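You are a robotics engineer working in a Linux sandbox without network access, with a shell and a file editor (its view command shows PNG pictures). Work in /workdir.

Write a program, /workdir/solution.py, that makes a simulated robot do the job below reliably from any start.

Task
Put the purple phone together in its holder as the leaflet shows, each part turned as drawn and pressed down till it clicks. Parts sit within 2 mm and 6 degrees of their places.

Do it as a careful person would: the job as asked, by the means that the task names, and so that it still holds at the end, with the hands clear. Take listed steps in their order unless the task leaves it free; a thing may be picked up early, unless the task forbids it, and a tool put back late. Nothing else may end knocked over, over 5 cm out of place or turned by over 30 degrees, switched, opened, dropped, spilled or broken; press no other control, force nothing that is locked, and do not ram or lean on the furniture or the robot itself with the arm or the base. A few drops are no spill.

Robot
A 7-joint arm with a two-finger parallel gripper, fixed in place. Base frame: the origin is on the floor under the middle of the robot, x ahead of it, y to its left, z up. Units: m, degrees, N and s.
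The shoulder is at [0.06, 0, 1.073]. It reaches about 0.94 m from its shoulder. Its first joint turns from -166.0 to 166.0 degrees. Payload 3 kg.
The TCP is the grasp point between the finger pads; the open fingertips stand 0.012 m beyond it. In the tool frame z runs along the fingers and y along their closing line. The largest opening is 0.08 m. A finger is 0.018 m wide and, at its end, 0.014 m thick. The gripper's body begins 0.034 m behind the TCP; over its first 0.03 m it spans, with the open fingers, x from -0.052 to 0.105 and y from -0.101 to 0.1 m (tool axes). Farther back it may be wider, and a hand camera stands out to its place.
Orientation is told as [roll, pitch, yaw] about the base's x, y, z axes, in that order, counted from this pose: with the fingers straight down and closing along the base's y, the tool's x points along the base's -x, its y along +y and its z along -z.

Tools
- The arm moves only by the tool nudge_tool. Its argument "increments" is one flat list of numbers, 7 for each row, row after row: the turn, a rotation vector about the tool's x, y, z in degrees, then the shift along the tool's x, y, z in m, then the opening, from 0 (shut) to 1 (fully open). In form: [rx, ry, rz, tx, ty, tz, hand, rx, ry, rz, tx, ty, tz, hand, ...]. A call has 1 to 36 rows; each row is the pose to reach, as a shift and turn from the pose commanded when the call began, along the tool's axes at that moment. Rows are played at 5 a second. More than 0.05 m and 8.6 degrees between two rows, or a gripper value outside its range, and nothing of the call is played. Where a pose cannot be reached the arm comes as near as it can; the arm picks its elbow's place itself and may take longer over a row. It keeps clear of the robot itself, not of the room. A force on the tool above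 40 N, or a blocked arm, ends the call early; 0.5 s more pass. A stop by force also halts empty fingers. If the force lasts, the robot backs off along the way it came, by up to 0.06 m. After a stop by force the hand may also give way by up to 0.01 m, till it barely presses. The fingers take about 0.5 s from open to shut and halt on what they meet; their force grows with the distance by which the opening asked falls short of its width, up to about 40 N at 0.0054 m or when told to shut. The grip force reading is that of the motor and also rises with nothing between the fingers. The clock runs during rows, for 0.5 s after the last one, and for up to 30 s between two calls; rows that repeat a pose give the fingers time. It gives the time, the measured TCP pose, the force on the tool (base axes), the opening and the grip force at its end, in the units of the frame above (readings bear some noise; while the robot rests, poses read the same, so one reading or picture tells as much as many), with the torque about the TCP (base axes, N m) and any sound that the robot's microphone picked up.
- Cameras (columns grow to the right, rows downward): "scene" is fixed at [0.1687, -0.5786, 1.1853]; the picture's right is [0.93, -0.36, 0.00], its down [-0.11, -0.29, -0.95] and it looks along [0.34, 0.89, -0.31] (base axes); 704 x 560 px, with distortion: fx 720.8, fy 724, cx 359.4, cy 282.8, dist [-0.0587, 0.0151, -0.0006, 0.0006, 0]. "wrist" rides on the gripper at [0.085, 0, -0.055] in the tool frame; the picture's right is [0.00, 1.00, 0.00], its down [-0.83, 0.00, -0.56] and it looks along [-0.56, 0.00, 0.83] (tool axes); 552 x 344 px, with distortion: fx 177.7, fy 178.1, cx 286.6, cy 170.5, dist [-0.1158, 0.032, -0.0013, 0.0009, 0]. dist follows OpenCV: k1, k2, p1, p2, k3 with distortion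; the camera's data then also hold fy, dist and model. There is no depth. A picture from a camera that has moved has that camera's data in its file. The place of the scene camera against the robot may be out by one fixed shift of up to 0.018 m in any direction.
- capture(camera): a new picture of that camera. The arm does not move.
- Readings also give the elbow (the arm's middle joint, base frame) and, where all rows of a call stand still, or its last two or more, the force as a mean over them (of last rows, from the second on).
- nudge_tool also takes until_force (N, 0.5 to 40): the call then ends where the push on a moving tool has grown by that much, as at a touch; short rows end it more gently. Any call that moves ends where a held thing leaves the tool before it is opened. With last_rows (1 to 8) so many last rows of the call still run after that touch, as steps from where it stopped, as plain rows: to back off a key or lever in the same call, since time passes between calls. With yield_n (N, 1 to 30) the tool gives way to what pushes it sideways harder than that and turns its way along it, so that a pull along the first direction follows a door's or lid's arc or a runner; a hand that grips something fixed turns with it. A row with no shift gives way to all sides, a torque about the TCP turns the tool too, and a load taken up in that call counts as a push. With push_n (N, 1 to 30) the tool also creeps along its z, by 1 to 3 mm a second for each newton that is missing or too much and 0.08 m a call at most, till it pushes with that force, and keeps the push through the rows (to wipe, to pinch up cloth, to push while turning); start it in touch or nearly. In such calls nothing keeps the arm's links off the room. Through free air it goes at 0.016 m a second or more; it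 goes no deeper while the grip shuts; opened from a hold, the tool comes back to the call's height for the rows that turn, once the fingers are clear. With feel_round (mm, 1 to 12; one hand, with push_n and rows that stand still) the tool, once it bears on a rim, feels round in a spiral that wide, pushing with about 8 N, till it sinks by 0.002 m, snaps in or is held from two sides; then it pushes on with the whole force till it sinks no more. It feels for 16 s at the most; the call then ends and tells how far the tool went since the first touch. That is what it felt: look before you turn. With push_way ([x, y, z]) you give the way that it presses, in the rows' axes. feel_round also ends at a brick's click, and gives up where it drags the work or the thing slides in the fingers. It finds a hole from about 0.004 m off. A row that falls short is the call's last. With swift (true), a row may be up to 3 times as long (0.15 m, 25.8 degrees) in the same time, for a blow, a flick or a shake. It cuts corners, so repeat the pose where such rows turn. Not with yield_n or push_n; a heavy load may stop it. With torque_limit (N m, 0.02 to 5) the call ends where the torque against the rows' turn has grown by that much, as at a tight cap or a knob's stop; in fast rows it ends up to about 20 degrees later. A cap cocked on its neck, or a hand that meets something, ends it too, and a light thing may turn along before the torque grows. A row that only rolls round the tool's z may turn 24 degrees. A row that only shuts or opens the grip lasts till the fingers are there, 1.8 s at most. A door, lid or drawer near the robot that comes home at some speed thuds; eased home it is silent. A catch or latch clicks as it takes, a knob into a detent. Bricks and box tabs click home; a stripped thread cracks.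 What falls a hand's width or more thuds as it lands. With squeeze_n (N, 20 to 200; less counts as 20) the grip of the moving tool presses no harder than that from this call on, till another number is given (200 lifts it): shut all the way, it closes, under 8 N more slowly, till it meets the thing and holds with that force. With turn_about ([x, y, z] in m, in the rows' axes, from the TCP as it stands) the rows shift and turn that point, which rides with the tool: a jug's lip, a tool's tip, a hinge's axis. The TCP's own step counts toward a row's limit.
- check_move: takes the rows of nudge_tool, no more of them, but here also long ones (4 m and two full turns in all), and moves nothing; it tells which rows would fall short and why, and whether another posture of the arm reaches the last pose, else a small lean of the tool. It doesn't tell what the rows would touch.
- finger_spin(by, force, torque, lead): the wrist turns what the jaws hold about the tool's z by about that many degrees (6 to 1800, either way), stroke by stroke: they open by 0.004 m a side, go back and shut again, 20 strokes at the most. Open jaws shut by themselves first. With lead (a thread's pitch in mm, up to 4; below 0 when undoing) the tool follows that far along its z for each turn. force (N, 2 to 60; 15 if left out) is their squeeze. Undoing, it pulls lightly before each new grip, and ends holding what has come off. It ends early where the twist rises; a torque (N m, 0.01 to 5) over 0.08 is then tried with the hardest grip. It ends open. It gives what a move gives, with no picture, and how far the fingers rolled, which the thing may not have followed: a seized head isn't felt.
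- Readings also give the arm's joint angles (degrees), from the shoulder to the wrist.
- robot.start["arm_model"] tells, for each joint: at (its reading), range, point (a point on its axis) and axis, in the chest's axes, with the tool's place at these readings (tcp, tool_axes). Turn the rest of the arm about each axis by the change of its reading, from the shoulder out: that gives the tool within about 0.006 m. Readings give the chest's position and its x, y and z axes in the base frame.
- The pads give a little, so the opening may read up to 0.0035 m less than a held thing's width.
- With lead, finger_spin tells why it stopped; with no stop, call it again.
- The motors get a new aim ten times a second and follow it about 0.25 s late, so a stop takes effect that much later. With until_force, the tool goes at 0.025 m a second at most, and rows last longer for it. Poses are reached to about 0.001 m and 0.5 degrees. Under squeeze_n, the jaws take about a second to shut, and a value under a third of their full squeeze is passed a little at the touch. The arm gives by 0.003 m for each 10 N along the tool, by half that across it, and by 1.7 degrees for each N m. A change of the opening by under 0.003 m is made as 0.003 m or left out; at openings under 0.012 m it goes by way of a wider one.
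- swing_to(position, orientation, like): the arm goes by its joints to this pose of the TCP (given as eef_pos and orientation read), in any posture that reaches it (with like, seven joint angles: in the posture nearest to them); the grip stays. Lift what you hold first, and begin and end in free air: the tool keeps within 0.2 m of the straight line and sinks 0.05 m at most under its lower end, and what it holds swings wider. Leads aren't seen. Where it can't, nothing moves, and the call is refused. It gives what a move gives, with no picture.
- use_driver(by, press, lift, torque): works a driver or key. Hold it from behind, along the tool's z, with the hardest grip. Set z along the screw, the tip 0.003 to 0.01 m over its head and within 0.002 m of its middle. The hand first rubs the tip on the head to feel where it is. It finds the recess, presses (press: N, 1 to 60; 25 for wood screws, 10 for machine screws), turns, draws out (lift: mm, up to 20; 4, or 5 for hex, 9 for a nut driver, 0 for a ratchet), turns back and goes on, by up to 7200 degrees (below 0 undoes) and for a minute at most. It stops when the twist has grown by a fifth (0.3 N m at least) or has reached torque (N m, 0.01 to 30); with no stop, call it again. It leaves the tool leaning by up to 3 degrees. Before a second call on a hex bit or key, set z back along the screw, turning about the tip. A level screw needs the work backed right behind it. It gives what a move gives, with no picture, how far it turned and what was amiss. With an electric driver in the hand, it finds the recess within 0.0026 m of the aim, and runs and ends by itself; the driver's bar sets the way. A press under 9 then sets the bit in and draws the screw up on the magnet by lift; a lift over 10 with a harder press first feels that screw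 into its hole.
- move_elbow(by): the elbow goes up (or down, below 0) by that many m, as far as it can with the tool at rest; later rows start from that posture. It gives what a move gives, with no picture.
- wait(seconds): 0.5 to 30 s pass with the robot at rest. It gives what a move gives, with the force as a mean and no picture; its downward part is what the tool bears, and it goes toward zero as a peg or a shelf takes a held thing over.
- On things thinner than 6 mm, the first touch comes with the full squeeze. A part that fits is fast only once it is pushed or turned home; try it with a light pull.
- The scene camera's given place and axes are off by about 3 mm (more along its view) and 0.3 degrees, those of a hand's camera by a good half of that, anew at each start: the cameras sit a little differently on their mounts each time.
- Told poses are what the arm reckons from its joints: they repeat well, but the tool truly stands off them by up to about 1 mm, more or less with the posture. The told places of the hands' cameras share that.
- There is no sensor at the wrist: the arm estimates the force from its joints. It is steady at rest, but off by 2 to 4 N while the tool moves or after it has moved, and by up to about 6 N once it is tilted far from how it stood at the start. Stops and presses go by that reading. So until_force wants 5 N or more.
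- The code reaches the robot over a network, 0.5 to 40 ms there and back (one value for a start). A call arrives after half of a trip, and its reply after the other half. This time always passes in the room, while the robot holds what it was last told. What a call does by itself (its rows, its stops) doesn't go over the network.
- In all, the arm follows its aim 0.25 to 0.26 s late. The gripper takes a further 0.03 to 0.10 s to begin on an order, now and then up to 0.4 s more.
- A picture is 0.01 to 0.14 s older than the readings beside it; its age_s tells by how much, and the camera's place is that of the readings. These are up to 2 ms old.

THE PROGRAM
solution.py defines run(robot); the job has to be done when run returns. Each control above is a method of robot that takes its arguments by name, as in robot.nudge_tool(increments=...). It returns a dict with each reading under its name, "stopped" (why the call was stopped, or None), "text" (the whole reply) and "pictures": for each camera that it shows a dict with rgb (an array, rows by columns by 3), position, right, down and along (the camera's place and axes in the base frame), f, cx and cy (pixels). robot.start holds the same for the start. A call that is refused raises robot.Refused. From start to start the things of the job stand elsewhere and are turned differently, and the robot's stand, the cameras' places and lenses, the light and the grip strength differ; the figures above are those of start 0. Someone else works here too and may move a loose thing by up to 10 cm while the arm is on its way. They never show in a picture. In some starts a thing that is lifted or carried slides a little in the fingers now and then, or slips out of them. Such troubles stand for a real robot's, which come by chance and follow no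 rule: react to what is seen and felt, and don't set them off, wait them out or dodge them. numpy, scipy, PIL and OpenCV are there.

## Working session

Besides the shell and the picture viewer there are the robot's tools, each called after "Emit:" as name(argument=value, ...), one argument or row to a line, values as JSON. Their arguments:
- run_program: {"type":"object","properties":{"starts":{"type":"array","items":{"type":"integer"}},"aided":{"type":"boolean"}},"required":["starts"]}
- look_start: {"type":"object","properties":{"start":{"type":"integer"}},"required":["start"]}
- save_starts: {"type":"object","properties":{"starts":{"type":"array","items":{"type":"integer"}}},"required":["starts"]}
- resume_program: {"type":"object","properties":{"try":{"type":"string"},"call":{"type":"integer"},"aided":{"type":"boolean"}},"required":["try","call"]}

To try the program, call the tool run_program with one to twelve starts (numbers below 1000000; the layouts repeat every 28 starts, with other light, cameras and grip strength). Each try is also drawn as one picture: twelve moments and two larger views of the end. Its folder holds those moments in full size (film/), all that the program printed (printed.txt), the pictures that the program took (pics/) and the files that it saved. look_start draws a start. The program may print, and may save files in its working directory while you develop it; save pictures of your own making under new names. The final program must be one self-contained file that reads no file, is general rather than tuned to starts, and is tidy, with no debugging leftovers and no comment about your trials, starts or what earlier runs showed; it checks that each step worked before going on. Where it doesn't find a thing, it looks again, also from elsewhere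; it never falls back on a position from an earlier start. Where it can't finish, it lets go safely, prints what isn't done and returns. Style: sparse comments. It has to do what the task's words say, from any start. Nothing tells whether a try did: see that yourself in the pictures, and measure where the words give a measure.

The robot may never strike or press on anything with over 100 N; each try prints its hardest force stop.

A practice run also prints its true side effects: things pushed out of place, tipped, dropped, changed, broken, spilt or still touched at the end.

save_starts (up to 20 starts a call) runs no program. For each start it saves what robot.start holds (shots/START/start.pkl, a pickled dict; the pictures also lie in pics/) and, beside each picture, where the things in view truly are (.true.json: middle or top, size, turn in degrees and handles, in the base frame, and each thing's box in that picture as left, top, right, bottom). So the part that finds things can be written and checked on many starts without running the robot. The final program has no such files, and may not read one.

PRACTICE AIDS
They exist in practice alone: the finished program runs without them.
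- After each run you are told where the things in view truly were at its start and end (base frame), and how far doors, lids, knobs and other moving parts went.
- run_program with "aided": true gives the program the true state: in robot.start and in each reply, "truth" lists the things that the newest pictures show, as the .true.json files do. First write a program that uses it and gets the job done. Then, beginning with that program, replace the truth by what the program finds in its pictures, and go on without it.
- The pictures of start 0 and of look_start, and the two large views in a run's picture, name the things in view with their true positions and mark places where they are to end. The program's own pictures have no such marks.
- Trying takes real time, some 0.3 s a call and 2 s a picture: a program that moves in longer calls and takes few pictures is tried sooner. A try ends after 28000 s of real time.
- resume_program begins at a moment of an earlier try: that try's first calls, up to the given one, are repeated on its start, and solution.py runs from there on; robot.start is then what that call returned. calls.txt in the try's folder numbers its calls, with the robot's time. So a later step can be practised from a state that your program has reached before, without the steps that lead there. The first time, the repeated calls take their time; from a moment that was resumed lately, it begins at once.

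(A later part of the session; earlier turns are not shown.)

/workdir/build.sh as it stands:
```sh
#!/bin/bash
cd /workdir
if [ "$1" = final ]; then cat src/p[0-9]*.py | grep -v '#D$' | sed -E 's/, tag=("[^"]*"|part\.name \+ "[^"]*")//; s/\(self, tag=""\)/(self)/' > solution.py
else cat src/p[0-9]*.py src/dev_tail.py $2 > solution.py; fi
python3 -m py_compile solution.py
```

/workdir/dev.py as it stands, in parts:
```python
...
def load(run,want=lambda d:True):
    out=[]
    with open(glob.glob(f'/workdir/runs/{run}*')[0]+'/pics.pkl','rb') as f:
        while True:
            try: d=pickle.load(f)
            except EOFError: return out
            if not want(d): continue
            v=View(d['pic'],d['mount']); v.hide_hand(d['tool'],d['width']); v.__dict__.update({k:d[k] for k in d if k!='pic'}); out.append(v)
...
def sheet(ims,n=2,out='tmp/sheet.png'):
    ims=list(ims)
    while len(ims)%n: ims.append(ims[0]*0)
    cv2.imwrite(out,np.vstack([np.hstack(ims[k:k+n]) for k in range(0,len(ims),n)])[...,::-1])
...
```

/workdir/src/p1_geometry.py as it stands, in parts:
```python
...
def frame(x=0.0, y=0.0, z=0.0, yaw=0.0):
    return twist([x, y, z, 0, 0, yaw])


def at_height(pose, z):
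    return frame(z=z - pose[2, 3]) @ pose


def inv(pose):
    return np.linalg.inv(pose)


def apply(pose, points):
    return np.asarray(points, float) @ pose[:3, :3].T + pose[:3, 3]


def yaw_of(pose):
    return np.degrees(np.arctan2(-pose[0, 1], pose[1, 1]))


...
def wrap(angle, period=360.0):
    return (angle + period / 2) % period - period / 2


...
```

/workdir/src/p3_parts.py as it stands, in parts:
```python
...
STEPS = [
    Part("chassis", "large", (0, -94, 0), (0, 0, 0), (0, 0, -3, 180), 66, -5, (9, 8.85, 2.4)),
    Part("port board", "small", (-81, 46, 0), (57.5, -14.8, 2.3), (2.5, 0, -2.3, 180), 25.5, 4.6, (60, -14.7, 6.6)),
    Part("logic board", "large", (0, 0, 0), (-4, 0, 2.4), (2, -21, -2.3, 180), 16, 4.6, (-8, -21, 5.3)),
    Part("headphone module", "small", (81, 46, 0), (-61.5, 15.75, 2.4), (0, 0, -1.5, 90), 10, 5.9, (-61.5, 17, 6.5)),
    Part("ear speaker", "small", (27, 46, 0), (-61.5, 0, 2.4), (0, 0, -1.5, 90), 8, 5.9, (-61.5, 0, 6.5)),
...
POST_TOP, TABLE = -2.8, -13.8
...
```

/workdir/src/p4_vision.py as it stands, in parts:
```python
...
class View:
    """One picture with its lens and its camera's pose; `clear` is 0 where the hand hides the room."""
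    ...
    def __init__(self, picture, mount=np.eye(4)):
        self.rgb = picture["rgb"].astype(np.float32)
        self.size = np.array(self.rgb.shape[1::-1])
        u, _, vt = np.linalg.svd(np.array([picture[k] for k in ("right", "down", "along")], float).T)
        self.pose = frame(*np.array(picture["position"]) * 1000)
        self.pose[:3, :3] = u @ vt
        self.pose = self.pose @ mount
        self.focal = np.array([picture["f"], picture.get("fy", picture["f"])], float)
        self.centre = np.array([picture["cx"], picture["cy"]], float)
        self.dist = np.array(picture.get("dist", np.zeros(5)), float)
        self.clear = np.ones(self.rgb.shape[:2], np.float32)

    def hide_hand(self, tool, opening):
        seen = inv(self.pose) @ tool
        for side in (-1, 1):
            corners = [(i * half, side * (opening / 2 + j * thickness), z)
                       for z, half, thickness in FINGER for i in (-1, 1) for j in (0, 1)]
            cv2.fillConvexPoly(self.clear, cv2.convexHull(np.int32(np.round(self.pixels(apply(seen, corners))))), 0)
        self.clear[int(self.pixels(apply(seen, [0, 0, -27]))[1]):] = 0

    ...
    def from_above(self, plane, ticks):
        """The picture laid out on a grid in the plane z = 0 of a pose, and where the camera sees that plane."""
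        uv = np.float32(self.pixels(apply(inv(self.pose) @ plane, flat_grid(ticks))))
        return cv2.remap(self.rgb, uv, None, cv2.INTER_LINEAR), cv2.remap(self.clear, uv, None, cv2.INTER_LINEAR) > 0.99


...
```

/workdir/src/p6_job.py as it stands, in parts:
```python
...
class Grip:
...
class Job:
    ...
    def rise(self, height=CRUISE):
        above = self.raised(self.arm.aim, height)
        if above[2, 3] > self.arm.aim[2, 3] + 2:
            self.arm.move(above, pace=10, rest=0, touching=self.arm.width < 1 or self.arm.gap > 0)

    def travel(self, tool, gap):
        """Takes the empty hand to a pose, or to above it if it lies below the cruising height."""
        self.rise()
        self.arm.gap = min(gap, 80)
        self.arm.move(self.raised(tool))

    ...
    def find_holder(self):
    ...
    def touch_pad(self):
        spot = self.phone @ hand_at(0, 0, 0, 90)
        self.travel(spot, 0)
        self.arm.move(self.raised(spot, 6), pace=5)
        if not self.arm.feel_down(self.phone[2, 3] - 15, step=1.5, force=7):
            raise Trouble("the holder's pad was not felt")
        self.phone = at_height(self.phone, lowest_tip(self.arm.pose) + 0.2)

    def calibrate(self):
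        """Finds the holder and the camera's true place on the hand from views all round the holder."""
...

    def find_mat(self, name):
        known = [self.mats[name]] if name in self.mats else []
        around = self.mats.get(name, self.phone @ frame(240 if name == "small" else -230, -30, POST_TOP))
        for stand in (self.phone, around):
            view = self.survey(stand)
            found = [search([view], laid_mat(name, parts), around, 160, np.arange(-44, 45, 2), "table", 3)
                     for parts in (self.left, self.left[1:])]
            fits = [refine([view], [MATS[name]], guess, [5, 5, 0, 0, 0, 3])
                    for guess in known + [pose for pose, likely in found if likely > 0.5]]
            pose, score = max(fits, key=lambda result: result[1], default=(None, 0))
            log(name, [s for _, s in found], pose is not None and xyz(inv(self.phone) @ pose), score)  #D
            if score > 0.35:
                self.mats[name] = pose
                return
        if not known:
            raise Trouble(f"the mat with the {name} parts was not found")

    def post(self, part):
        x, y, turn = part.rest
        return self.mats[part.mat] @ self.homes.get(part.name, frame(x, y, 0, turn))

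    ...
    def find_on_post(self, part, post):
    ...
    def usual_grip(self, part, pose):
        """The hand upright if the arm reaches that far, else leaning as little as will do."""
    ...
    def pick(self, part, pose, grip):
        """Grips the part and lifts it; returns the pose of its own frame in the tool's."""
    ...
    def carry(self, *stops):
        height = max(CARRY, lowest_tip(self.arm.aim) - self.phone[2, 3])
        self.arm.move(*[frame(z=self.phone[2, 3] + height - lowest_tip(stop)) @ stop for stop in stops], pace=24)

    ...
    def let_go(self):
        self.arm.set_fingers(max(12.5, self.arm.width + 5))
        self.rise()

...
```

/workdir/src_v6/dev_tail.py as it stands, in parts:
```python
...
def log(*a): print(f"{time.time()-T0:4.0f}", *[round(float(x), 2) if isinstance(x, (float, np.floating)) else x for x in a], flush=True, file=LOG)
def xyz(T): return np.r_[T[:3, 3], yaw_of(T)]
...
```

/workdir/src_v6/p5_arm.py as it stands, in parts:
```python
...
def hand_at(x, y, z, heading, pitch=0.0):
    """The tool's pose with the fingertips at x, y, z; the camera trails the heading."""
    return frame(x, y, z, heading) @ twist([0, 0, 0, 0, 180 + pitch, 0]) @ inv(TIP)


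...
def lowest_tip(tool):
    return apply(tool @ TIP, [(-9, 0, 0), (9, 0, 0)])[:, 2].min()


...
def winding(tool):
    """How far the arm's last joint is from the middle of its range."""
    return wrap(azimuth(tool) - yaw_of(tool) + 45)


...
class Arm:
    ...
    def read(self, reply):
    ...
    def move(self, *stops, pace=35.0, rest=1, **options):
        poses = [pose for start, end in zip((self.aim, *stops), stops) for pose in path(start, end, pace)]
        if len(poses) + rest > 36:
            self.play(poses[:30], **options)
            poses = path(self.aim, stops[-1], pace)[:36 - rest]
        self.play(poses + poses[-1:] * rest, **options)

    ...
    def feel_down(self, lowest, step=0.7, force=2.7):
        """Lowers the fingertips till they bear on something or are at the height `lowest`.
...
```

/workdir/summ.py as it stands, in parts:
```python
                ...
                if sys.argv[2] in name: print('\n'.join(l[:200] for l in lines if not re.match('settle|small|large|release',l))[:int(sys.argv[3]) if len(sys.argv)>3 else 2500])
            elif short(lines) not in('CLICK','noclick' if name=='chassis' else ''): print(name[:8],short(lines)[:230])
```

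```bash
cd /workdir; sed -i 's/short(lines)\[:230\]/short(lines)[:420]/' summ.py; python3 summ.py 061
```

```text
== runs/061_start10
port boa inj@98 -1 -6 y2 t0 +124 g1.4U CLICK
logic bo inj@-173 -46 -5 y-2 t9 +177t8 g2.1 back0(-1 0 1 y1 t0) CLICK
selfie c turn85@62 -124 -10 y-84 t90 inj@62 -124 -10 y-84 t90 +90t90 g4.7 turn85@10 -99 -12 y160 t180 +155t180 g2.7 turn85@57 -116 -10 y70 t90 +119t90 g5.1 turn-20@44 -113 -12 y-1 t0 +123 g3.0 back0(-0 0 1 y-0 t0) CLICK
speaker  turn85@3 -181 -7 y136 t90 inj@3 -181 -7 y136 t90 +119t90 g10. turn-20@45 -116 -11 y91 t0 +176 g4.9U gave gave CLICK
memory c inj@252 -52 -11 y5 t0 +233 slid@-20 0 -0 y0 t0 +230 slid@-12 -0 -0 y-1 t0 +233 slid@-14 1 -0 y0 t0 +228 slid@-12 0 -0 y0 t0 +214 slid@-6 -6 -0 y1 t0 +193 slid@-3 -2 -0 y0 t0 +192 slid@-2 2 -0 y-0 t0 +189 slid@-0 0 -0 y-0 t0 +185 g3.1 back0(-0 -0 -0 y2 t0) gave CLICK
micro si inj@113 -59 -11 y5 t0 +164 slid@-0 8 -0 y-1 t0 +175 slid@-0 3 -0 y0 t0 +177 g3.1 back0(0 0 -0 y-1 t0) CLICK
link boa turn85@50 -114 -13 y70 t0 inj@50 -114 -13 y70 t0 +144 g2.3 back0(0 0 0 y-180 t0) CLICK
pouch ba gave CLICK
back she inj@ ?71t8 g6.2 back-3() ?149 g6.2U CLICK
camera b GIVEUP
== runs/061_start5
logic bo inj@-78 -9 4 y7 t16 +63t17 +36t16 g3.8 back-17(0 -0 1 y-0 t0) CLICK
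headphon inj@179 -96 -9 y-1 t0 +211 g4.0U CLICK
selfie c inj@-12 -86 -12 y0 t0 +117 g3.0U CLICK
coin mot turn85@41 -110 -9 y35 t90 inj@41 -110 -9 y35 t90 +0t108 -0t69 -0t49 -0t110 -3t90 -0t51 -5t180 -0t73 -0t95 GIVEUP
speaker  gave gave CLICK
wide cam inj@225 -46 -9 y0 t0 +179 g3.0U CLICK
memory c inj@102 -74 -14 y-1 t0 +202 slid@-1 1 -0 y0 t0 +201 slid@-0 -0 -0 y0 t0 +198 slid@-0 2 -0 y-2 t0 +201 slid@3 3 -0 y-1 t0 +205 40N slid@-0 -0 38 y0 t90 +204 slid@-0 5 -0 y-4 t0 +208 slid@2 -1 -0 y0 t0 +207 slid@-2 -0 -0 y0 t0 +202 slid@-0 -2 -0 y2 t0 +199 slid@1 -0 -0 y1 t0 +201 slid@-1 2 -0 y-1 t0 +195 slid@1 -1 -0 y1 t0 +201 40N slid@-4 5 -0 y2 t0 +174 slid@0 1 -0 y0 t0 +207 slid@-1 1 -0 y1 t0 GIVEUP
micro si GIVEUP
== runs/061_start6
logic bo inj@-75 -11 5 y10 t16 -5t31 -0 +41t17 -7t45 -0t21 g4.2 back-17(-0 0 1 y1 t0) CLICK
selfie c turn85@41 -110 -10 y66 t90 inj@41 -110 -10 y66 t90 +118t90 g4.7 turn-20@44 -114 -12 y0 t0 +150 g3.0 back0(-0 -1 1 y90 t0) CLICK
coin mot gave CLICK
speaker  turn85@5 -97 -11 y-20 t0 inj@5 -97 -11 y-20 t0 +167 g4.9U 40N CLICK
square s inj@22 -77 -13 y1 t0 +110 g2.1 back0(0 0 0 y-180 t0) CLICK
zoom cam turn85@37 -108 -12 y159 t180 inj@37 -108 -12 y159 t180 +141t180 g2.7 turn85@88 -127 -12 y-110 t180 +154t180 g2.7 turn85@74 -123 -12 y-111 t0 +148 g3.0 back0(0 -0 1 y90 t0) CLICK
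wide cam inj@1 -80 -12 y2 t0 +137 g3.0U CLICK
memory c inj@257 -75 -11 y0 t0 +236 slid@-33 -0 -0 y1 t0 +234 slid@-17 1 -0 y-0 t0 +231 slid@-12 1 -0 y-0 t0 +228 slid@-13 0 -0 y-0 t0 +223 slid@-14 1 -0 y1 t0 +212 slid@-9 0 -0 y2 t0 +191 slid@-4 0 -1 y1 t0 +191 slid@-2 -2 -1 y1 t0 +182 slid@-0 1 -1 y1 t0 +183 g3.1 notheld@362 -67 -10 y1 t28 +166 g3.1 back0(-1 -0 -0 y-1 t0) notheld@331 -97 1 y-1 t103 -16t90 +93t127 g6.3 turn85@183 -23 -11 y71 t0 +201 slid@0 17 -0 y-12 t0 GIV
== runs/061_start7
chassis inj@-227 -120 0 y-5 t0 +210 g2.0U noclick
selfie c turn85@41 -110 -10 y70 t90 inj@41 -110 -10 y70 t90 +108t90 g4.7 turn-20@44 -113 -12 y1 t0 +116 g3.0 back0(-1 0 1 y89 t0) CLICK
square s inj@154 -96 -5 y2 t30 +155t33 g2.6 back27(0 0 0 y179 t0) CLICK
wide cam inj@160 -85 -9 y-2 t0 +190 g3.0 back0(-1 0 1 y-90 t0) CLICK
memory c inj@104 -62 -14 y-2 t0 +191 slid@-2 0 -0 y0 t0 +187 slid@-0 4 -0 y0 t0 +199 slid@-1 2 -0 y0 t0 +197 slid@0 -3 -0 y4 t0 +194 slid@2 0 -0 y0 t0 +199 slid@-1 -3 -0 y0 t0 +198 slid@-2 1 -0 y0 t0 +196 slid@-1 4 -0 y1 t0 +197 slid@-0 4 -0 y-1 t0 +197 slid@-0 -9 -0 y-2 t0 +200 slid@-1 2 -0 y0 t0 +203 slid@0 2 -0 y0 t0 +199 slid@-1 0 -0 y0 t0 +200 slid@-2 -33 -0 y-4 t0 +202 slid@5 3 -0 y-1 t0 GIVEUP
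micro si inj@84 -60 -14 y-15 t180 +151t180 slid@2 -0 -0 y179 t180 GIVEUP
== runs/061_start8
ear spea turn85@31 -113 -10 y-95 t90 inj@31 -113 -10 y-95 t90 +116t90 g4.1 turn85@-5 -87 -12 y-118 t180 +117t180 g3.0 40N turn85@-4 -88 -12 y-119 t180 +149t180 g2.9 turn85@79 -110 -12 y80 t180 +153t180 g2.9 turn85@88 -101 -12 y13 t0 +168 g3.9 40N back0(-0 -0 1 y-0 t0) CLICK
coin mot inj@159 2 -9 y-9 t0 +65 -1t90 g4.0 back0(-0 -0 1 y155 t0) CLICK
zoom cam inj@194 -4 -9 y-9 t0 +186 g3.0U CLICK
memory c inj@284 -67 -11 y-9 t0 +233 slid@-11 1 -0 y-0 t0 +228 slid@-6 0 -0 y1 t0 +214 slid@-3 -0 -1 y1 t0 +206 slid@-1 1 -1 y-0 t0 +196 g3.1 back0(-0 0 -1 y1 t0) CLICK
micro si inj@236 -72 -11 y-9 t0 +214 slid@-15 -0 -0 y-0 t0 +212 slid@-14 0 -0 y-0 t0 +217 slid@-13 0 -0 y-0 t0 +211 slid@-16 0 -0 y1 t0 +210 slid@-7 7 -0 y1 t0 +184 slid@-2 0 -1 y-1 t0 +168 g3.1 back0(-0 0 -1 y3 t0) CLICK
link boa turn85@43 -110 -9 y71 t90 inj@43 -110 -9 y71 t90 +108t90 g6.8 turn-20@45 -116 -13 y-0 t0 +154 g2.3U CLICK
charging inj@ ?219 g3.6 back0() CLICK
back she inj@ ?172 g6.2U CLICK
== runs/061_start9
port boa turn85@60 -118 -12 y-22 t0 inj@60 -118 -12 y-22 t0 +153 g1.3U 40N CLICK
selfie c inj@199 -70 -9 y-5 t0 +154 g3.0U gave gave gave gave gave gave CLICK
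speaker  inj@171 -61 -0 y-5 t0 +188 g5.4 back0(-0 0 2 y180 t0) gave 40N gave 40N gave CLICK
memory c inj@301 -98 -11 y-5 t0 +228 slid@-10 1 -0 y1 t0 +206 slid@-13 0 -0 y2 t0 +198 slid@-4 0 -0 y-0 t0 +186 slid@-1 -1 -1 y-0 t0 +180 g3.1 back0(-1 0 -0 y-2 t0) notheld@330 -126 1 y5 t126 +182t180 g2.7 turn85@169 -30 -11 y68 t180 +157t180 slid@-16 14 -0 y177 t180 +171t180 slid@14 2 -0 y-1 t180 +201t180 slid@3 -2 -0 y-1 t180 +170t180 slid@-0 0 -0 y-0 t155 +142t151 slid@5 -0 -3 y2 t180 GIVEUP
```

```bash
cd /workdir; cat dev.py; for s in 6 9; do python3 summ.py 061_start$s memory 90000 | grep -v "reading\|sightings" | grep -B7 -A1 "not held"; done
```

```text
import pickle,json,time,glob,sys
for f in sorted(glob.glob('/workdir/src/p[0-9]*.py')): exec(compile(open(f).read(),f,'exec'))
np.set_printoptions(precision=2,suppress=True,linewidth=170)
def xyz(T): return np.r_[T[:3,3],yaw_of(T)]
def load(run,want=lambda d:True):
    out=[]
    with open(glob.glob(f'/workdir/runs/{run}*')[0]+'/pics.pkl','rb') as f:
        while True:
            try: d=pickle.load(f)
            except EOFError: return out
            if not want(d): continue
            v=View(d['pic'],d['mount']); v.hide_hand(d['tool'],d['width']); v.__dict__.update({k:d[k] for k in d if k!='pic'}); out.append(v)
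def outline(im,v,shape,pose,z,off=(0,0),col=(255,0,255)):
    for x,y,a,b,r,foot,top,_ in shape:
        t=np.radians(np.arange(0,360,15)+7.5); pts=np.c_[x+np.sign(np.cos(t))*(a/2-r)+r*np.cos(t),y+np.sign(np.sin(t))*(b/2-r)+r*np.sin(t),t*0+top]
        pts=np.concatenate([np.linspace(p,q,4) for p,q in zip(pts,np.roll(pts,-1,0))])
        uv=(v.pixels(apply(inv(v.pose)@pose,pts))-off+.5)*z-.5; cv2.polylines(im,[np.int32(uv*16)],True,col,1,cv2.LINE_AA,4)
def tile(v,crop=(0,0,552,344),z=1.5,over=(),label=None):
    im=cv2.resize(v.rgb[crop[1]:crop[3],crop[0]:crop[2]],None,fx=z,fy=z,interpolation=cv2.INTER_CUBIC); im=(255*np.clip(im/255,0,1)**(1/1.5)).astype(np.uint8).copy()
    for shape,pose in over: outline(im,v,shape,pose,z,crop[:2])
    cv2.putText(im,label or v.tag,(4,14),0,0.5,(255,255,0),1); return im
def sheet(ims,n=2,out='tmp/sheet.png'):
    ims=list(ims)
    while len(ims)%n: ims.append(ims[0]*0)
    cv2.imwrite(out,np.vstack([np.hstack(ims[k:k+n]) for k in range(0,len(ims),n)])[...,::-1])
PART={p.name:p for p in STEPS}

def tr(v,name):
    t=[t for t in v.truth or [] if t['name'].endswith(name)]
    return frame(*np.array(t[0]['centre'])*1000,t[0]['yaw']) if t else None
def first(n,kind):
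    seen={}
    def want(d):
        if kind not in d['tag']: return False
        seen[d['tag']]=seen.get(d['tag'],0)+1; return seen[d['tag']]<=n
    return want
def log(*a): print(*[round(float(x),2) if isinstance(x,(float,np.floating)) else x for x in a])
def truth(*a): return ''
def job(v,name):
    J=Job.__new__(Job); J.phone,J.mats,J.homes,J.left=v.phone,v.mats,{},STEPS[[p.name for p in STEPS].index(name):]
    class A: dice=np.random.default_rng(0)
    J.arm=A; return J
def cases():
    for k,o in enumerate(pickle.load(open('/workdir/tmp/set.pkl','rb'))): o['k']=k; yield o
def views_of(o):
    out=[]
    for d in o['views']:
        v=View(d['pic'],d['mount']); v.hide_hand(d['tool'],d['width']); v.__dict__.update({k:d[k] for k in d if k!='pic'}); out.append(v)
    return out
def crop(v,p,h,px=170,label='',over=()):
    u=np.int32(v.pixels(apply(inv(v.pose),p))); u=np.clip(u,h,[552-h,344-h])
    return cv2.resize(tile(v,(u[0]-h,u[1]-h,u[0]+h,u[1]+h),z=px/2/h,label=label,over=over),(px,px))
slid [ 4.29  4.19  0.   -0.4 ] to [363.49 -64.43 -10.2    0.59] T<-2.8 -2.0 -1.2 y1 t0>
weighed 1.82 0.0 T<-0.6 0.1 -1.3 y0 t0>
slid [ 2.8  -2.85  0.   -0.21] to [364.16 -69.32 -10.41   0.6 ] T<-0.6 1.5 -1.0 y1 t0>
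weighed 1.83 0.0 T<-0.3 0.3 -1.8 y0 t0>
free grip [12.   0.  -2.4  0.  -0.  -0. ] 11 3.1 False
felt 0.7 True
gripped 11 0.0 11.1 T<-1.0 1.0 -0.4 y0 t28>
TROUBLE the memory card is not held by its sides T<362.8 -67.1 -10.4 y1 t28>
weighed 1.66 0.0 T<-0.9 -0.1 -1.6 y1 t0>
--
felt 0.59 True
gripped 11 10.0 11.1 T<-0.9 -0.1 -0.3 y-0 t2>
>> stopped in row 6: the force on the tool changed by as much a None [] [-1.6, -1.5, -0.1] [20.6, 28.1, 15.3, 137.1, -24.5, 17.1, 103.1]
put back 0 T<-1.3 -0.3 -0.6 y-1 t0>
search [-0.5  0.   0.  -0. ] 0.98
refine [-0.44  0.17  0.63 -1.23] 0.82 T<-0.9 -0.5 -1.3 y0 t0>
gripped 11 7.6 11.1 T<-1.6 1.6 4.4 y0 t103>
TROUBLE the memory card is not held by its sides T<331.1 -97.6 1.6 y-1 t103>
weighed 0.16 90.0 T<-197.3 508.4 1.9 y142 t126>
free grip [12.   0.  -2.4  0.  -0.  -0. ] 11 3.1 False
felt -0.19 True
gripped 11 10.1 11.3 T<-0.5 -0.3 -0.2 y-2 t2>
put back 0 T<-1.2 0.5 -0.6 y-2 t0>
search [-0.5  0.5  0.  -3. ] 0.97
refine [-0.6   0.5   0.11 -1.9 ] 0.84 T<-0.6 0.0 -0.7 y0 t0>
gripped 11 8.2 11.3 T<0.1 0.7 4.4 y2 t126>
TROUBLE the memory card is not held by its sides T<330.8 -126.7 1.8 y5 t126>
weighed 1.82 180.0 T<0.3 -0.5 -0.7 y-180 t180>
```

```bash
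cd /workdir; cat > t30.py <<'E'
from dev import *
ims=[]
for run in ('061_start5','061_start10','061_start7','059_start1'):
    vs=load(run,lambda d:'find_mat' in d['tag'] or 'survey' in d['tag'])
    v=vs[-1]; ph=v.phone
    ticks=np.arange(-520,521,2.); im,seen=v.from_above(ph@frame(z=TABLE),ticks)
    im=(255*np.clip(im*seen[...,None]/255,0,1)**(1/1.5)).astype(np.uint8)[100:400][::-1].copy(); cv2.putText(im,run,(4,14),0,.5,(255,255,0)); ims.append(im)
    print(run,v.tag,len(vs))
sheet(ims,2)
E
python3 t30.py
```

```text
061_start5 memory card survey 43
061_start10 back shell survey 49
061_start7 micro sim survey 45
059_start1 chassis survey 3
```

View /workdir/tmp/sheet.png

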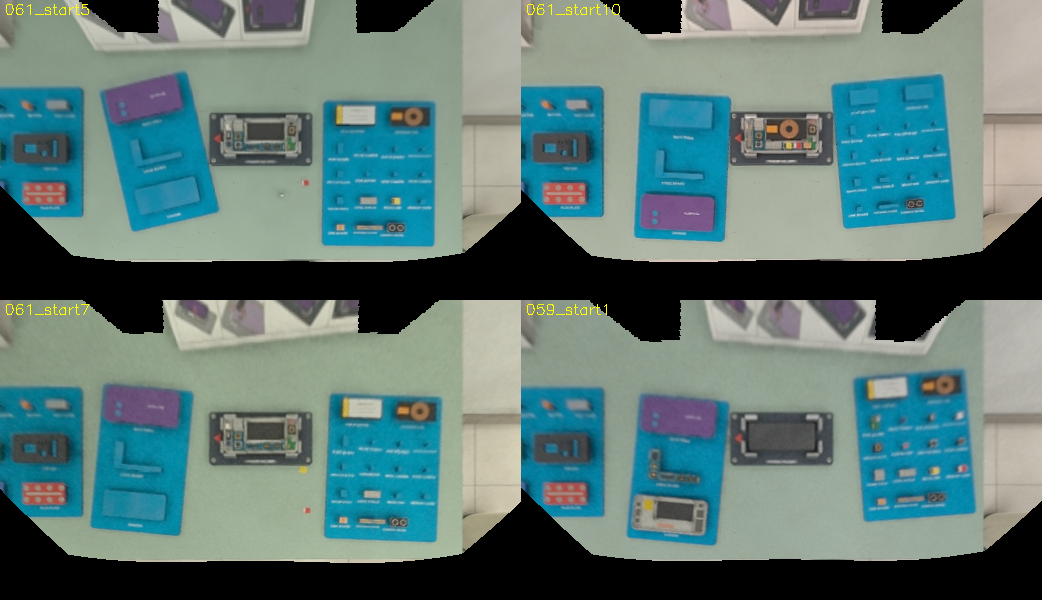

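```bash
cd /workdir; cat > t30.py <<'E'
from dev import *
ims=[]
for run in ('061_start5','061_start10','061_start7','059_start1'):
    best=None
    def want(d):
        global best
        if 'sightings' in d['tag'] or 'inspect' in d['tag'] or 'find_on' in d['tag'] or 'overv' in d['tag']:
            cam=apply(inv(d['phone']),np.array(d['pic']['position'])*1000); s=cam[1]-0.3*cam[2]+0.3*abs(cam[0]-60)
            if best is None or s<best[0]: best=(s,d)
        return False
    load(run,want); d=best[1]; v=View(d['pic'],d['mount']); v.hide_hand(d['tool'],d['width']); ph=d['phone']
    ticks=np.arange(-260,261,1.); im,seen=v.from_above(ph@frame(60,-200,TABLE),ticks)
    im=(255*np.clip(im*seen[...,None]/255,0,1)**(1/1.5)).astype(np.uint8)[130:400][::-1].copy(); cv2.putText(im,run+d['tag'],(4,14),0,.5,(255,255,0)); ims.append(im)
    print(run,d['tag'],apply(inv(ph),v.pose[:3,3]),apply(inv(ph),[0,0,0]))
sheet(ims,2)
E
python3 t30.py
```

```text
061_start5 coin motor inspect [ 179.9  -318.95   87.59] [ 260.04 -624.36 -754.68]
061_start10 speaker block inspect [  38.01 -216.82   86.34] [ 309.84 -625.24 -754.28]
061_start7 memory card overviews [ 215.27 -238.82  155.34] [ 210.4  -674.36 -754.18]
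059_start1 chassis overviews [-213.14 -252.96  155.87] [ 310.33 -624.2  -754.3 ]
```

View /workdir/tmp/sheet.png

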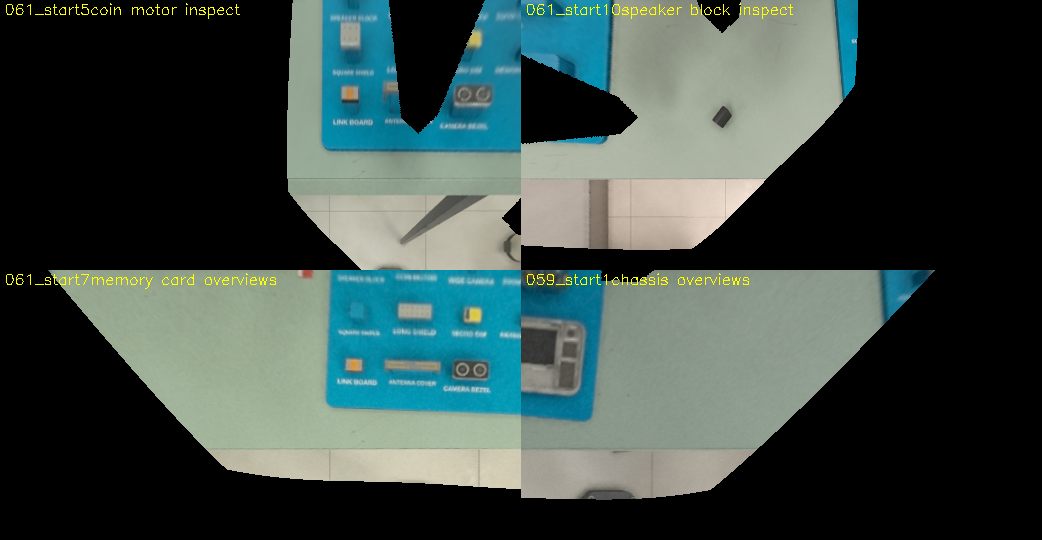

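```bash
cd /workdir
cat > x31.py <<'E'
def now(name):
    t = [t for t in TRUTH.get("now") or [] if t["name"].endswith(name)]
    return (t[0]["tilt"], frame(*np.array(t[0]["centre"]) * 1000, t[0]["yaw"])) if t else (999, np.eye(4))
def xrun(s):
    s.find_holder(); s.touch_pad(); s.calibrate(); s.find_mat("small"); s.find_mat("large")
    rng = np.random.default_rng(int(abs(s.mount[0, 3]) * 1e5)); arm = s.arm
    P = {p.name: p for p in STEPS}
    for name, ground, home in (("micro sim", "mat", s.mats["small"] @ frame(0, 71.5, -8)), ("memory card", "table", s.phone @ frame(20, -140, TABLE))):
        part = P[name]; pose = s.find_on_post(part, s.post(part))
        try: held = s.pick(part, pose, Grip(s.usual_grip(part, pose), part.width))
        except Trouble: s.let_go(); continue
        tool = home @ frame(z=3.2) @ inv(held); s.carry(tool); arm.move(tool, pace=4); s.let_go()
        for k in range(70):
            t, p = now(name)
            if t > 5 or p[2, 3] < home[2, 3] - 2.2: log("END", name, t, p[2, 3] - home[2, 3]); break
            p = at_height(p, home[2, 3] + 0.7); loc = xyz(inv(home) @ p)
            goal = home @ frame(-np.sign(loc[0] + .01) * 17, 0)
            d = (goal - p)[:2, 3]; dist = min(np.hypot(*d), 34); u = d / np.hypot(*d)
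            v = int(rng.integers(4)); pre = rng.choice([0.7, 1.4]); back, side = [(0, 0), (5, 0), (0, 7), (4, 7)][v]
            turn = -wrap(loc[3], 180) + (rng.choice([-60, 60]) if ground == "table" and abs(wrap(loc[3], 180)) < 20 and rng.random() < .3 else 0)
            h = yaw_of(home) + 180
            end = frame(*(p[:2, 3] - back * u), p[2, 3], h) @ hand_at(0, side, 0, 0)
            spin = p @ frame(yaw=turn) @ inv(p)
            tool = inv(spin) @ end
            if abs(winding(tool)) > 140: turn = 0; spin = np.eye(4); tool = end
            s.travel(tool, 0); arm.move(frame(z=3) @ tool, pace=5, until_force=8)
            arm.feel_down(lowest_tip(tool) - 3, step=0.5, force=1.8)
            z0 = lowest_tip(arm.pose) - p[2, 3]; f0 = arm.push
            a = at_height(arm.aim, arm.pose[2, 3] - pre)
            arm.move(a, spin @ a, pace=1.2, touching=True, rest=0); st = arm.stopped
            if not st: arm.move(frame(*u * dist) @ spin @ a, pace=1.2, touching=True); st = arm.stopped
            z1 = lowest_tip(arm.pose) - p[2, 3]; tm = now(name)[0]
            s.rise(); t, q = now(name); m = (q - p)[:2, 3]
            log("DRAG", ground, v, pre, "%.2f %.1f %.0f %.0f %d %d %d %.1f %.1f" % (m @ u / dist, np.cross(u, m), turn, wrap(yaw_of(q) - yaw_of(p)), bool(st), tm, t, z0, z1))
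Job.run = xrun
E
./build.sh dev x31.py
```

```text
(no output)
```

Emit:
run_program(
  starts=[0,2,7,11],
  aided=true,
)

```text
start 0: the program ran to its end; ended at 3149 s after 2102 calls; force stops 2, the hardest at 40 N; side effects: none; picture: runs/062_start0/film.png
truly, at the start (base frame, m): phone chassis middle [0.483, 0.607, 0.755], turned -93.0 degrees; logic board middle [0.577, 0.601, 0.753], turned -93.0 degrees; port board middle [0.617, 0.217, 0.753], turned -85.0 degrees; selfie camera middle [0.622, 0.163, 0.753], turned -85.0 degrees; ear speaker middle [0.626, 0.109, 0.753], turned -85.0 degrees; headphone module middle [0.63, 0.055, 0.753], turned -85.0 degrees; speaker block middle [0.567, 0.212, 0.754], turned -85.0 degrees; coin motor middle [0.572, 0.159, 0.753], turned -85.0 degrees; wide camera middle [0.576, 0.105, 0.753], turned -85.0 degrees; zoom camera middle [0.581, 0.051, 0.753], turned -85.0 degrees; square shield middle [0.515, 0.208, 0.752], turned -85.0 degrees; long shield middle [0.52, 0.154, 0.752], turned -85.0 degrees; micro sim middle [0.524, 0.101, 0.751], turned -85.0 degrees; memory card middle [0.529, 0.047, 0.751], turned -85.0 degrees; link board middle [0.464, 0.204, 0.752], turned -85.0 degrees; pouch battery middle [0.681, 0.195, 0.753], turned -85.0 degrees
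truly, at the end (base frame, m): phone chassis middle [0.483, 0.607, 0.755], turned -93.0 degrees; port board middle [0.616, 0.214, 0.753], turned -86.0 degrees; selfie camera middle [0.618, 0.163, 0.753], turned -82.0 degrees; ear speaker middle [0.624, 0.105, 0.753], turned -90.0 degrees; headphone module middle [0.628, 0.053, 0.753], turned -86.0 degrees; speaker block middle [0.566, 0.211, 0.754], turned -86.0 degrees; coin motor middle [0.57, 0.157, 0.753], turned -86.0 degrees; wide camera middle [0.574, 0.103, 0.753], turned -86.0 degrees; zoom camera middle [0.579, 0.049, 0.753], turned -86.0 degrees; square shield middle [0.514, 0.207, 0.752], turned -86.0 degrees; long shield middle [0.519, 0.153, 0.752], turned -86.0 degrees; micro sim middle [0.649, 0.133, 0.743], turned -85.0 degrees; memory card middle [0.487, 0.354, 0.74], turned -88.0 degrees; link board middle [0.463, 0.203, 0.752], turned -86.0 degrees; pouch battery middle [0.68, 0.192, 0.753], turned -86.0 degrees; charging coil middle [0.688, 0.084, 0.752], turned -86.0 degrees

start 2: the program ran to its end; ended at 725 s after 497 calls; force stops 2, the hardest at 40 N; side effects: ph memory is still touched; picture: runs/062_start2/film.png
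truly, at the start (base frame, m): phone chassis middle [0.065, 0.657, 0.755], turned -36.0 degrees; logic board middle [0.12, 0.733, 0.753], turned -36.0 degrees; port board middle [0.42, 0.49, 0.753], turned -40.0 degrees; selfie camera middle [0.461, 0.456, 0.753], turned -40.0 degrees; ear speaker middle [0.503, 0.422, 0.753], turned -40.0 degrees; headphone module middle [0.545, 0.387, 0.753], turned -40.0 degrees; speaker block middle [0.388, 0.452, 0.754], turned -40.0 degrees; coin motor middle [0.43, 0.417, 0.753], turned -40.0 degrees; wide camera middle [0.471, 0.383, 0.753], turned -40.0 degrees; zoom camera middle [0.513, 0.349, 0.753], turned -40.0 degrees; square shield middle [0.355, 0.412, 0.752], turned -40.0 degrees; long shield middle [0.397, 0.377, 0.752], turned -40.0 degrees; micro sim middle [0.438, 0.343, 0.751], turned -40.0 degrees; memory card middle [0.48, 0.309, 0.751], turned -40.0 degrees; link board middle [0.322, 0.372, 0.752], turned -40.0 degrees; pouch battery middle [0.48, 0.521, 0.753], turned -40.0 degrees
truly, at the end (base frame, m): phone chassis middle [0.065, 0.657, 0.755], turned -36.0 degrees; logic board middle [0.12, 0.733, 0.753], turned -36.0 degrees; port board middle [0.42, 0.491, 0.753], turned -40.0 degrees; selfie camera middle [0.461, 0.456, 0.753], turned -40.0 degrees; ear speaker middle [0.506, 0.417, 0.747], turned -40.0 degrees; headphone module middle [0.545, 0.387, 0.753], turned -40.0 degrees; speaker block middle [0.388, 0.452, 0.754], turned -40.0 degrees; coin motor middle [0.43, 0.418, 0.753], turned -40.0 degrees; wide camera middle [0.471, 0.383, 0.753], turned -40.0 degrees; zoom camera middle [0.513, 0.349, 0.753], turned -40.0 degrees; square shield middle [0.355, 0.412, 0.752], turned -40.0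 degrees; long shield middle [0.396, 0.378, 0.752], turned -40.0 degrees; micro sim middle [0.489, 0.454, 0.743], turned -40.0 degrees; memory card middle [0.219, 0.466, 0.779], turned -42.0 degrees; link board middle [0.322, 0.372, 0.752], turned -40.0 degrees; pouch battery middle [0.48, 0.521, 0.753], turned -40.0 degrees

start 7: the program crashed; ended at 175 s after 113 calls; force stops 0; side effects: none; picture: runs/062_start7/film.png
truly, at the start (base frame, m): phone chassis middle [0.062, 0.706, 0.755], turned -50.0 degrees; logic board middle [0.134, 0.766, 0.753], turned -50.0 degrees; port board middle [0.439, 0.504, 0.753], turned -47.0 degrees; selfie camera middle [0.476, 0.464, 0.753], turned -47.0 degrees; ear speaker middle [0.513, 0.424, 0.753], turned -47.0 degrees; headphone module middle [0.549, 0.385, 0.753], turned -47.0 degrees; speaker block middle [0.403, 0.47, 0.754], turned -47.0 degrees; coin motor middle [0.439, 0.43, 0.753], turned -47.0 degrees; wide camera middle [0.476, 0.39, 0.753], turned -47.0 degrees; zoom camera middle [0.513, 0.351, 0.753], turned -47.0 degrees; square shield middle [0.364, 0.434, 0.752], turned -47.0 degrees; long shield middle [0.401, 0.395, 0.752], turned -47.0 degrees; micro sim middle [0.438, 0.355, 0.751], turned -47.0 degrees; memory card middle [0.474, 0.315, 0.751], turned -47.0 degrees; link board middle [0.326, 0.399, 0.752], turned -47.0 degrees; pouch battery middle [0.503, 0.526, 0.753], turned -47.0 degrees
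truly, at the end (base frame, m): phone chassis middle [0.062, 0.706, 0.755], turned -50.0 degrees; port board middle [0.424, 0.509, 0.754], turned -44.0 degrees; selfie camera middle [0.461, 0.473, 0.754], turned -42.0 degrees; ear speaker middle [0.503, 0.434, 0.754], turned -47.0 degrees; headphone module middle [0.542, 0.398, 0.754], turned -43.0 degrees; speaker block middle [0.39, 0.473, 0.754], turned -43.0 degrees; coin motor middle [0.429, 0.436, 0.754], turned -43.0 degrees; wide camera middle [0.468, 0.399, 0.754], turned -43.0 degrees; zoom camera middle [0.507, 0.362, 0.754], turned -43.0 degrees; square shield middle [0.354, 0.435, 0.752], turned -44.0 degrees; long shield middle [0.393, 0.398, 0.752], turned -43.0 degrees; memory card middle [0.472, 0.324, 0.752], turned -44.0 degrees; pouch battery middle [0.486, 0.536, 0.754], turned -43.0 degrees; charging coil middle [0.565, 0.462, 0.753], turned -43.0 degrees; antenna cover middle [0.357, 0.361, 0.754], turned 46.0 degrees; camera bezel middle [0.397, 0.323, 0.752], turned 46.0 degrees
CRASH

start 11: the program ran to its end; ended at 1608 s after 1158 calls; force stops 0; side effects: ph memory on the floor; picture: runs/062_start11/film.png
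truly, at the start (base frame, m): phone chassis middle [0.468, 0.56, 0.755], turned -89.0 degrees; logic board middle [0.562, 0.562, 0.753], turned -89.0 degrees; port board middle [0.605, 0.218, 0.753], turned -88.0 degrees; selfie camera middle [0.606, 0.164, 0.753], turned -88.0 degrees; ear speaker middle [0.607, 0.11, 0.753], turned -88.0 degrees; headphone module middle [0.609, 0.056, 0.753], turned -88.0 degrees; speaker block middle [0.555, 0.216, 0.754], turned -88.0 degrees; coin motor middle [0.556, 0.162, 0.753], turned -88.0 degrees; wide camera middle [0.557, 0.108, 0.753], turned -88.0 degrees; zoom camera middle [0.559, 0.054, 0.753], turned -88.0 degrees; square shield middle [0.503, 0.215, 0.752], turned -88.0 degrees; long shield middle [0.504, 0.161, 0.752], turned -88.0 degrees; micro sim middle [0.506, 0.107, 0.751], turned -88.0 degrees; memory card middle [0.507, 0.053, 0.751], turned -88.0 degrees; link board middle [0.451, 0.214, 0.752], turned -88.0 degrees; pouch battery middle [0.667, 0.192, 0.753], turned -88.0 degrees
truly, at the end (base frame, m): phone chassis middle [0.468, 0.56, 0.755], turned -89.0 degrees; logic board middle [0.562, 0.562, 0.753], turned -89.0 degrees; speaker block middle [0.554, 0.215, 0.754], turned -89.0 degrees; square shield middle [0.502, 0.214, 0.752], turned -89.0 degrees; link board middle [0.45, 0.213, 0.752], turned -89.0 degrees; pouch battery middle [0.667, 0.191, 0.753], turned -89.0 degrees; back shell middle [0.657, 0.564, 0.754], turned -89.0 degrees; small parts rest middle [0.56, 0.134, 0.748], turned -89.0 degrees; large parts rest middle [0.56, 0.562, 0.748], turned -89.0 degrees; phone leaflet middle [0.881, 0.287, 0.873], turned -97.0 degrees
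```

```bash
cd /workdir; cat > drag.py <<'E'
import glob,collections,numpy as np,sys
S=collections.defaultdict(list)
for d in sorted(glob.glob('runs/%s*'%sys.argv[1])):
    L=open(d+'/log.txt').read().split('\n'); print('==',d)
    for i,l in enumerate(L):
        w=l.split()
        if 'DRAG' in l:
            v=[float(x) for x in w[5:]]; S[w[2],w[3],w[4]].append(v)
            if v[4] or v[5]>5 or v[6]>5: print(l)
        elif 'END' in l or 'CRASH' in l or 'Trouble' in l: print([x for x in L[:i] if 'DRAG' in x][-1:],l[:200])
for k,v in sorted(S.items()):
    v=np.array(v); t=np.abs(v[:,2])>30
    print(k,len(v),'follow',np.quantile(v[:,0],[.1,.5,.9]).round(2),'side',np.abs(v[:,1]).mean().round(1),'turn',(v[t,3]/v[t,2]).round(1)[:6],'stops',v[:,4].sum(),'z',np.median(v[:,7:9],0))
E
python3 drag.py 062; tail -12 runs/062_start7/log.txt | cut -c1-200
```

```text
== runs/062_start0
 110 DRAG mat 2 1.4 0.00 -0.0 -1 2 1 0 0 -0.5 -0.1
 978 DRAG table 2 0.7 0.89 -2.5 26 28 1 0 0 -0.2 -0.0
== runs/062_start11
 582 DRAG table 3 1.4 3.38 468.9 -0 65 0 180 180 -0.0 -1.1
[' 582 DRAG table 3 1.4 3.38 468.9 -0 65 0 180 180 -0.0 -1.1']  582 END memory card 180 -740.7
== runs/062_start2
 195 DRAG mat 3 0.7 0.35 -0.8 -2 -2 1 0 0 -0.2 -0.3
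 253 DRAG mat 1 1.4 0.48 -1.1 1 1 1 91 91 -0.2 4.7
[' 253 DRAG mat 1 1.4 0.48 -1.1 1 1 1 91 91 -0.2 4.7']  253 END micro sim 91 28.52
 285 DRAG table 3 0.7 0.95 -1.1 -40 -37 0 14 15 -0.5 -1.0
[' 285 DRAG table 3 0.7 0.95 -1.1 -40 -37 0 14 15 -0.5 -1.0']  285 END memory card 15 37.52
== runs/062_start7
[' 106 DRAG mat 3 0.7 0.85 -1.5 3 14 0 0 0 -0.5 -0.6']  106 END micro sim 0 -3.4
[' 106 DRAG mat 3 0.7 0.85 -1.5 3 14 0 0 0 -0.5 -0.6']  107   CRASH Traceback (most recent call last):
('mat', '0', '0.7') 24 follow [0.49 0.59 0.69] side 0.6 turn [] stops 0.0 z [-0.3 -0.3]
('mat', '0', '1.4') 22 follow [0.52 0.64 0.78] side 0.8 turn [] stops 0.0 z [-0.3 -0.4]
('mat', '1', '0.7') 25 follow [0.54 0.62 0.71] side 0.6 turn [] stops 0.0 z [-0.3 -0.3]
('mat', '1', '1.4') 16 follow [0.48 0.63 0.72] side 0.8 turn [] stops 1.0 z [-0.3 -0.3]
('mat', '2', '0.7') 19 follow [0.19 0.55 0.74] side 0.9 turn [] stops 0.0 z [-0.4 -0.4]
('mat', '2', '1.4') 19 follow [0.13 0.48 0.63] side 0.6 turn [] stops 1.0 z [-0.4 -0.5]
('mat', '3', '0.7') 20 follow [0.16 0.44 0.73] side 0.5 turn [] stops 1.0 z [-0.3 -0.4]
('mat', '3', '1.4') 24 follow [0.24 0.4  0.62] side 0.5 turn [] stops 0.0 z [-0.4 -0.4]
('table', '0', '0.7') 10 follow [0.83 0.9  0.96] side 0.7 turn [0.8 0.8 0.8 0.9 0.9] stops 0.0 z [-0.1 -0.1]
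('table', '0', '1.4') 11 follow [0.86 0.95 1.01] side 0.6 turn [0.8 1.  1. ] stops 0.0 z [-0.1 -0.1]
('table', '1', '0.7') 6 follow [0.44 0.94 0.98] side 0.6 turn [0.9 0.8] stops 0.0 z [ 0.   -0.15]
('table', '1', '1.4') 15 follow [0.84 0.89 0.95] side 0.9 turn [0.8 0.7 0.8 0.9 0.7 0.8] stops 0.0 z [-0.1 -0.1]
('table', '2', '0.7') 12 follow [0.19 0.89 0.98] side 1.0 turn [0.7 0.7 0.7 0.4 0.6] stops 1.0 z [-0.1 -0.1]
('table', '2', '1.4') 8 follow [0.9  0.93 0.98] side 0.6 turn [1.  0.6 0.6 0.9 0.7] stops 0.0 z [ 0.  -0.1]
('table', '3', '0.7') 8 follow [0.88 0.92 0.97] side 0.8 turn [0.8 0.7 0.4 0.6 0.9] stops 0.0 z [-0.1 -0.2]
('table', '3', '1.4') 8 follow [0.87 0.92 1.69] side 58.9 turn [0.5 0.5 1.  0.8 0.5] stops 0.0 z [-0.1 -0.2]
         ~~~~^^^^^^^^^^^^
  File "solution.py", line 1478, in run
    Job(robot).run()
    ~~~~~~~~~~~~~~^^
  File "solution.py", line 1519, in xrun
    try: held = s.pick(part, pose, Grip(s.usual_grip(part, pose), part.width))
                                        ~~~~~~~~~~~~^^^^^^^^^^^^
  File "solution.py", line 1199, in usual_grip
    tools = [pose @ hand_at(x - leeway * pitch / 24, y, z, heading, pitch)
             ~~~~~^~~~~~~~~~~~~~~~~~~~~~~~~~~~~~~~~~~~~~~~~~~~~~~~~~~~~~~~
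ValueError: matmul: Input operand 0 does not have enough dimensions (has 0, gufunc core with signature (n?,k),(k,m?)->(n?,m?) requires 1)
```

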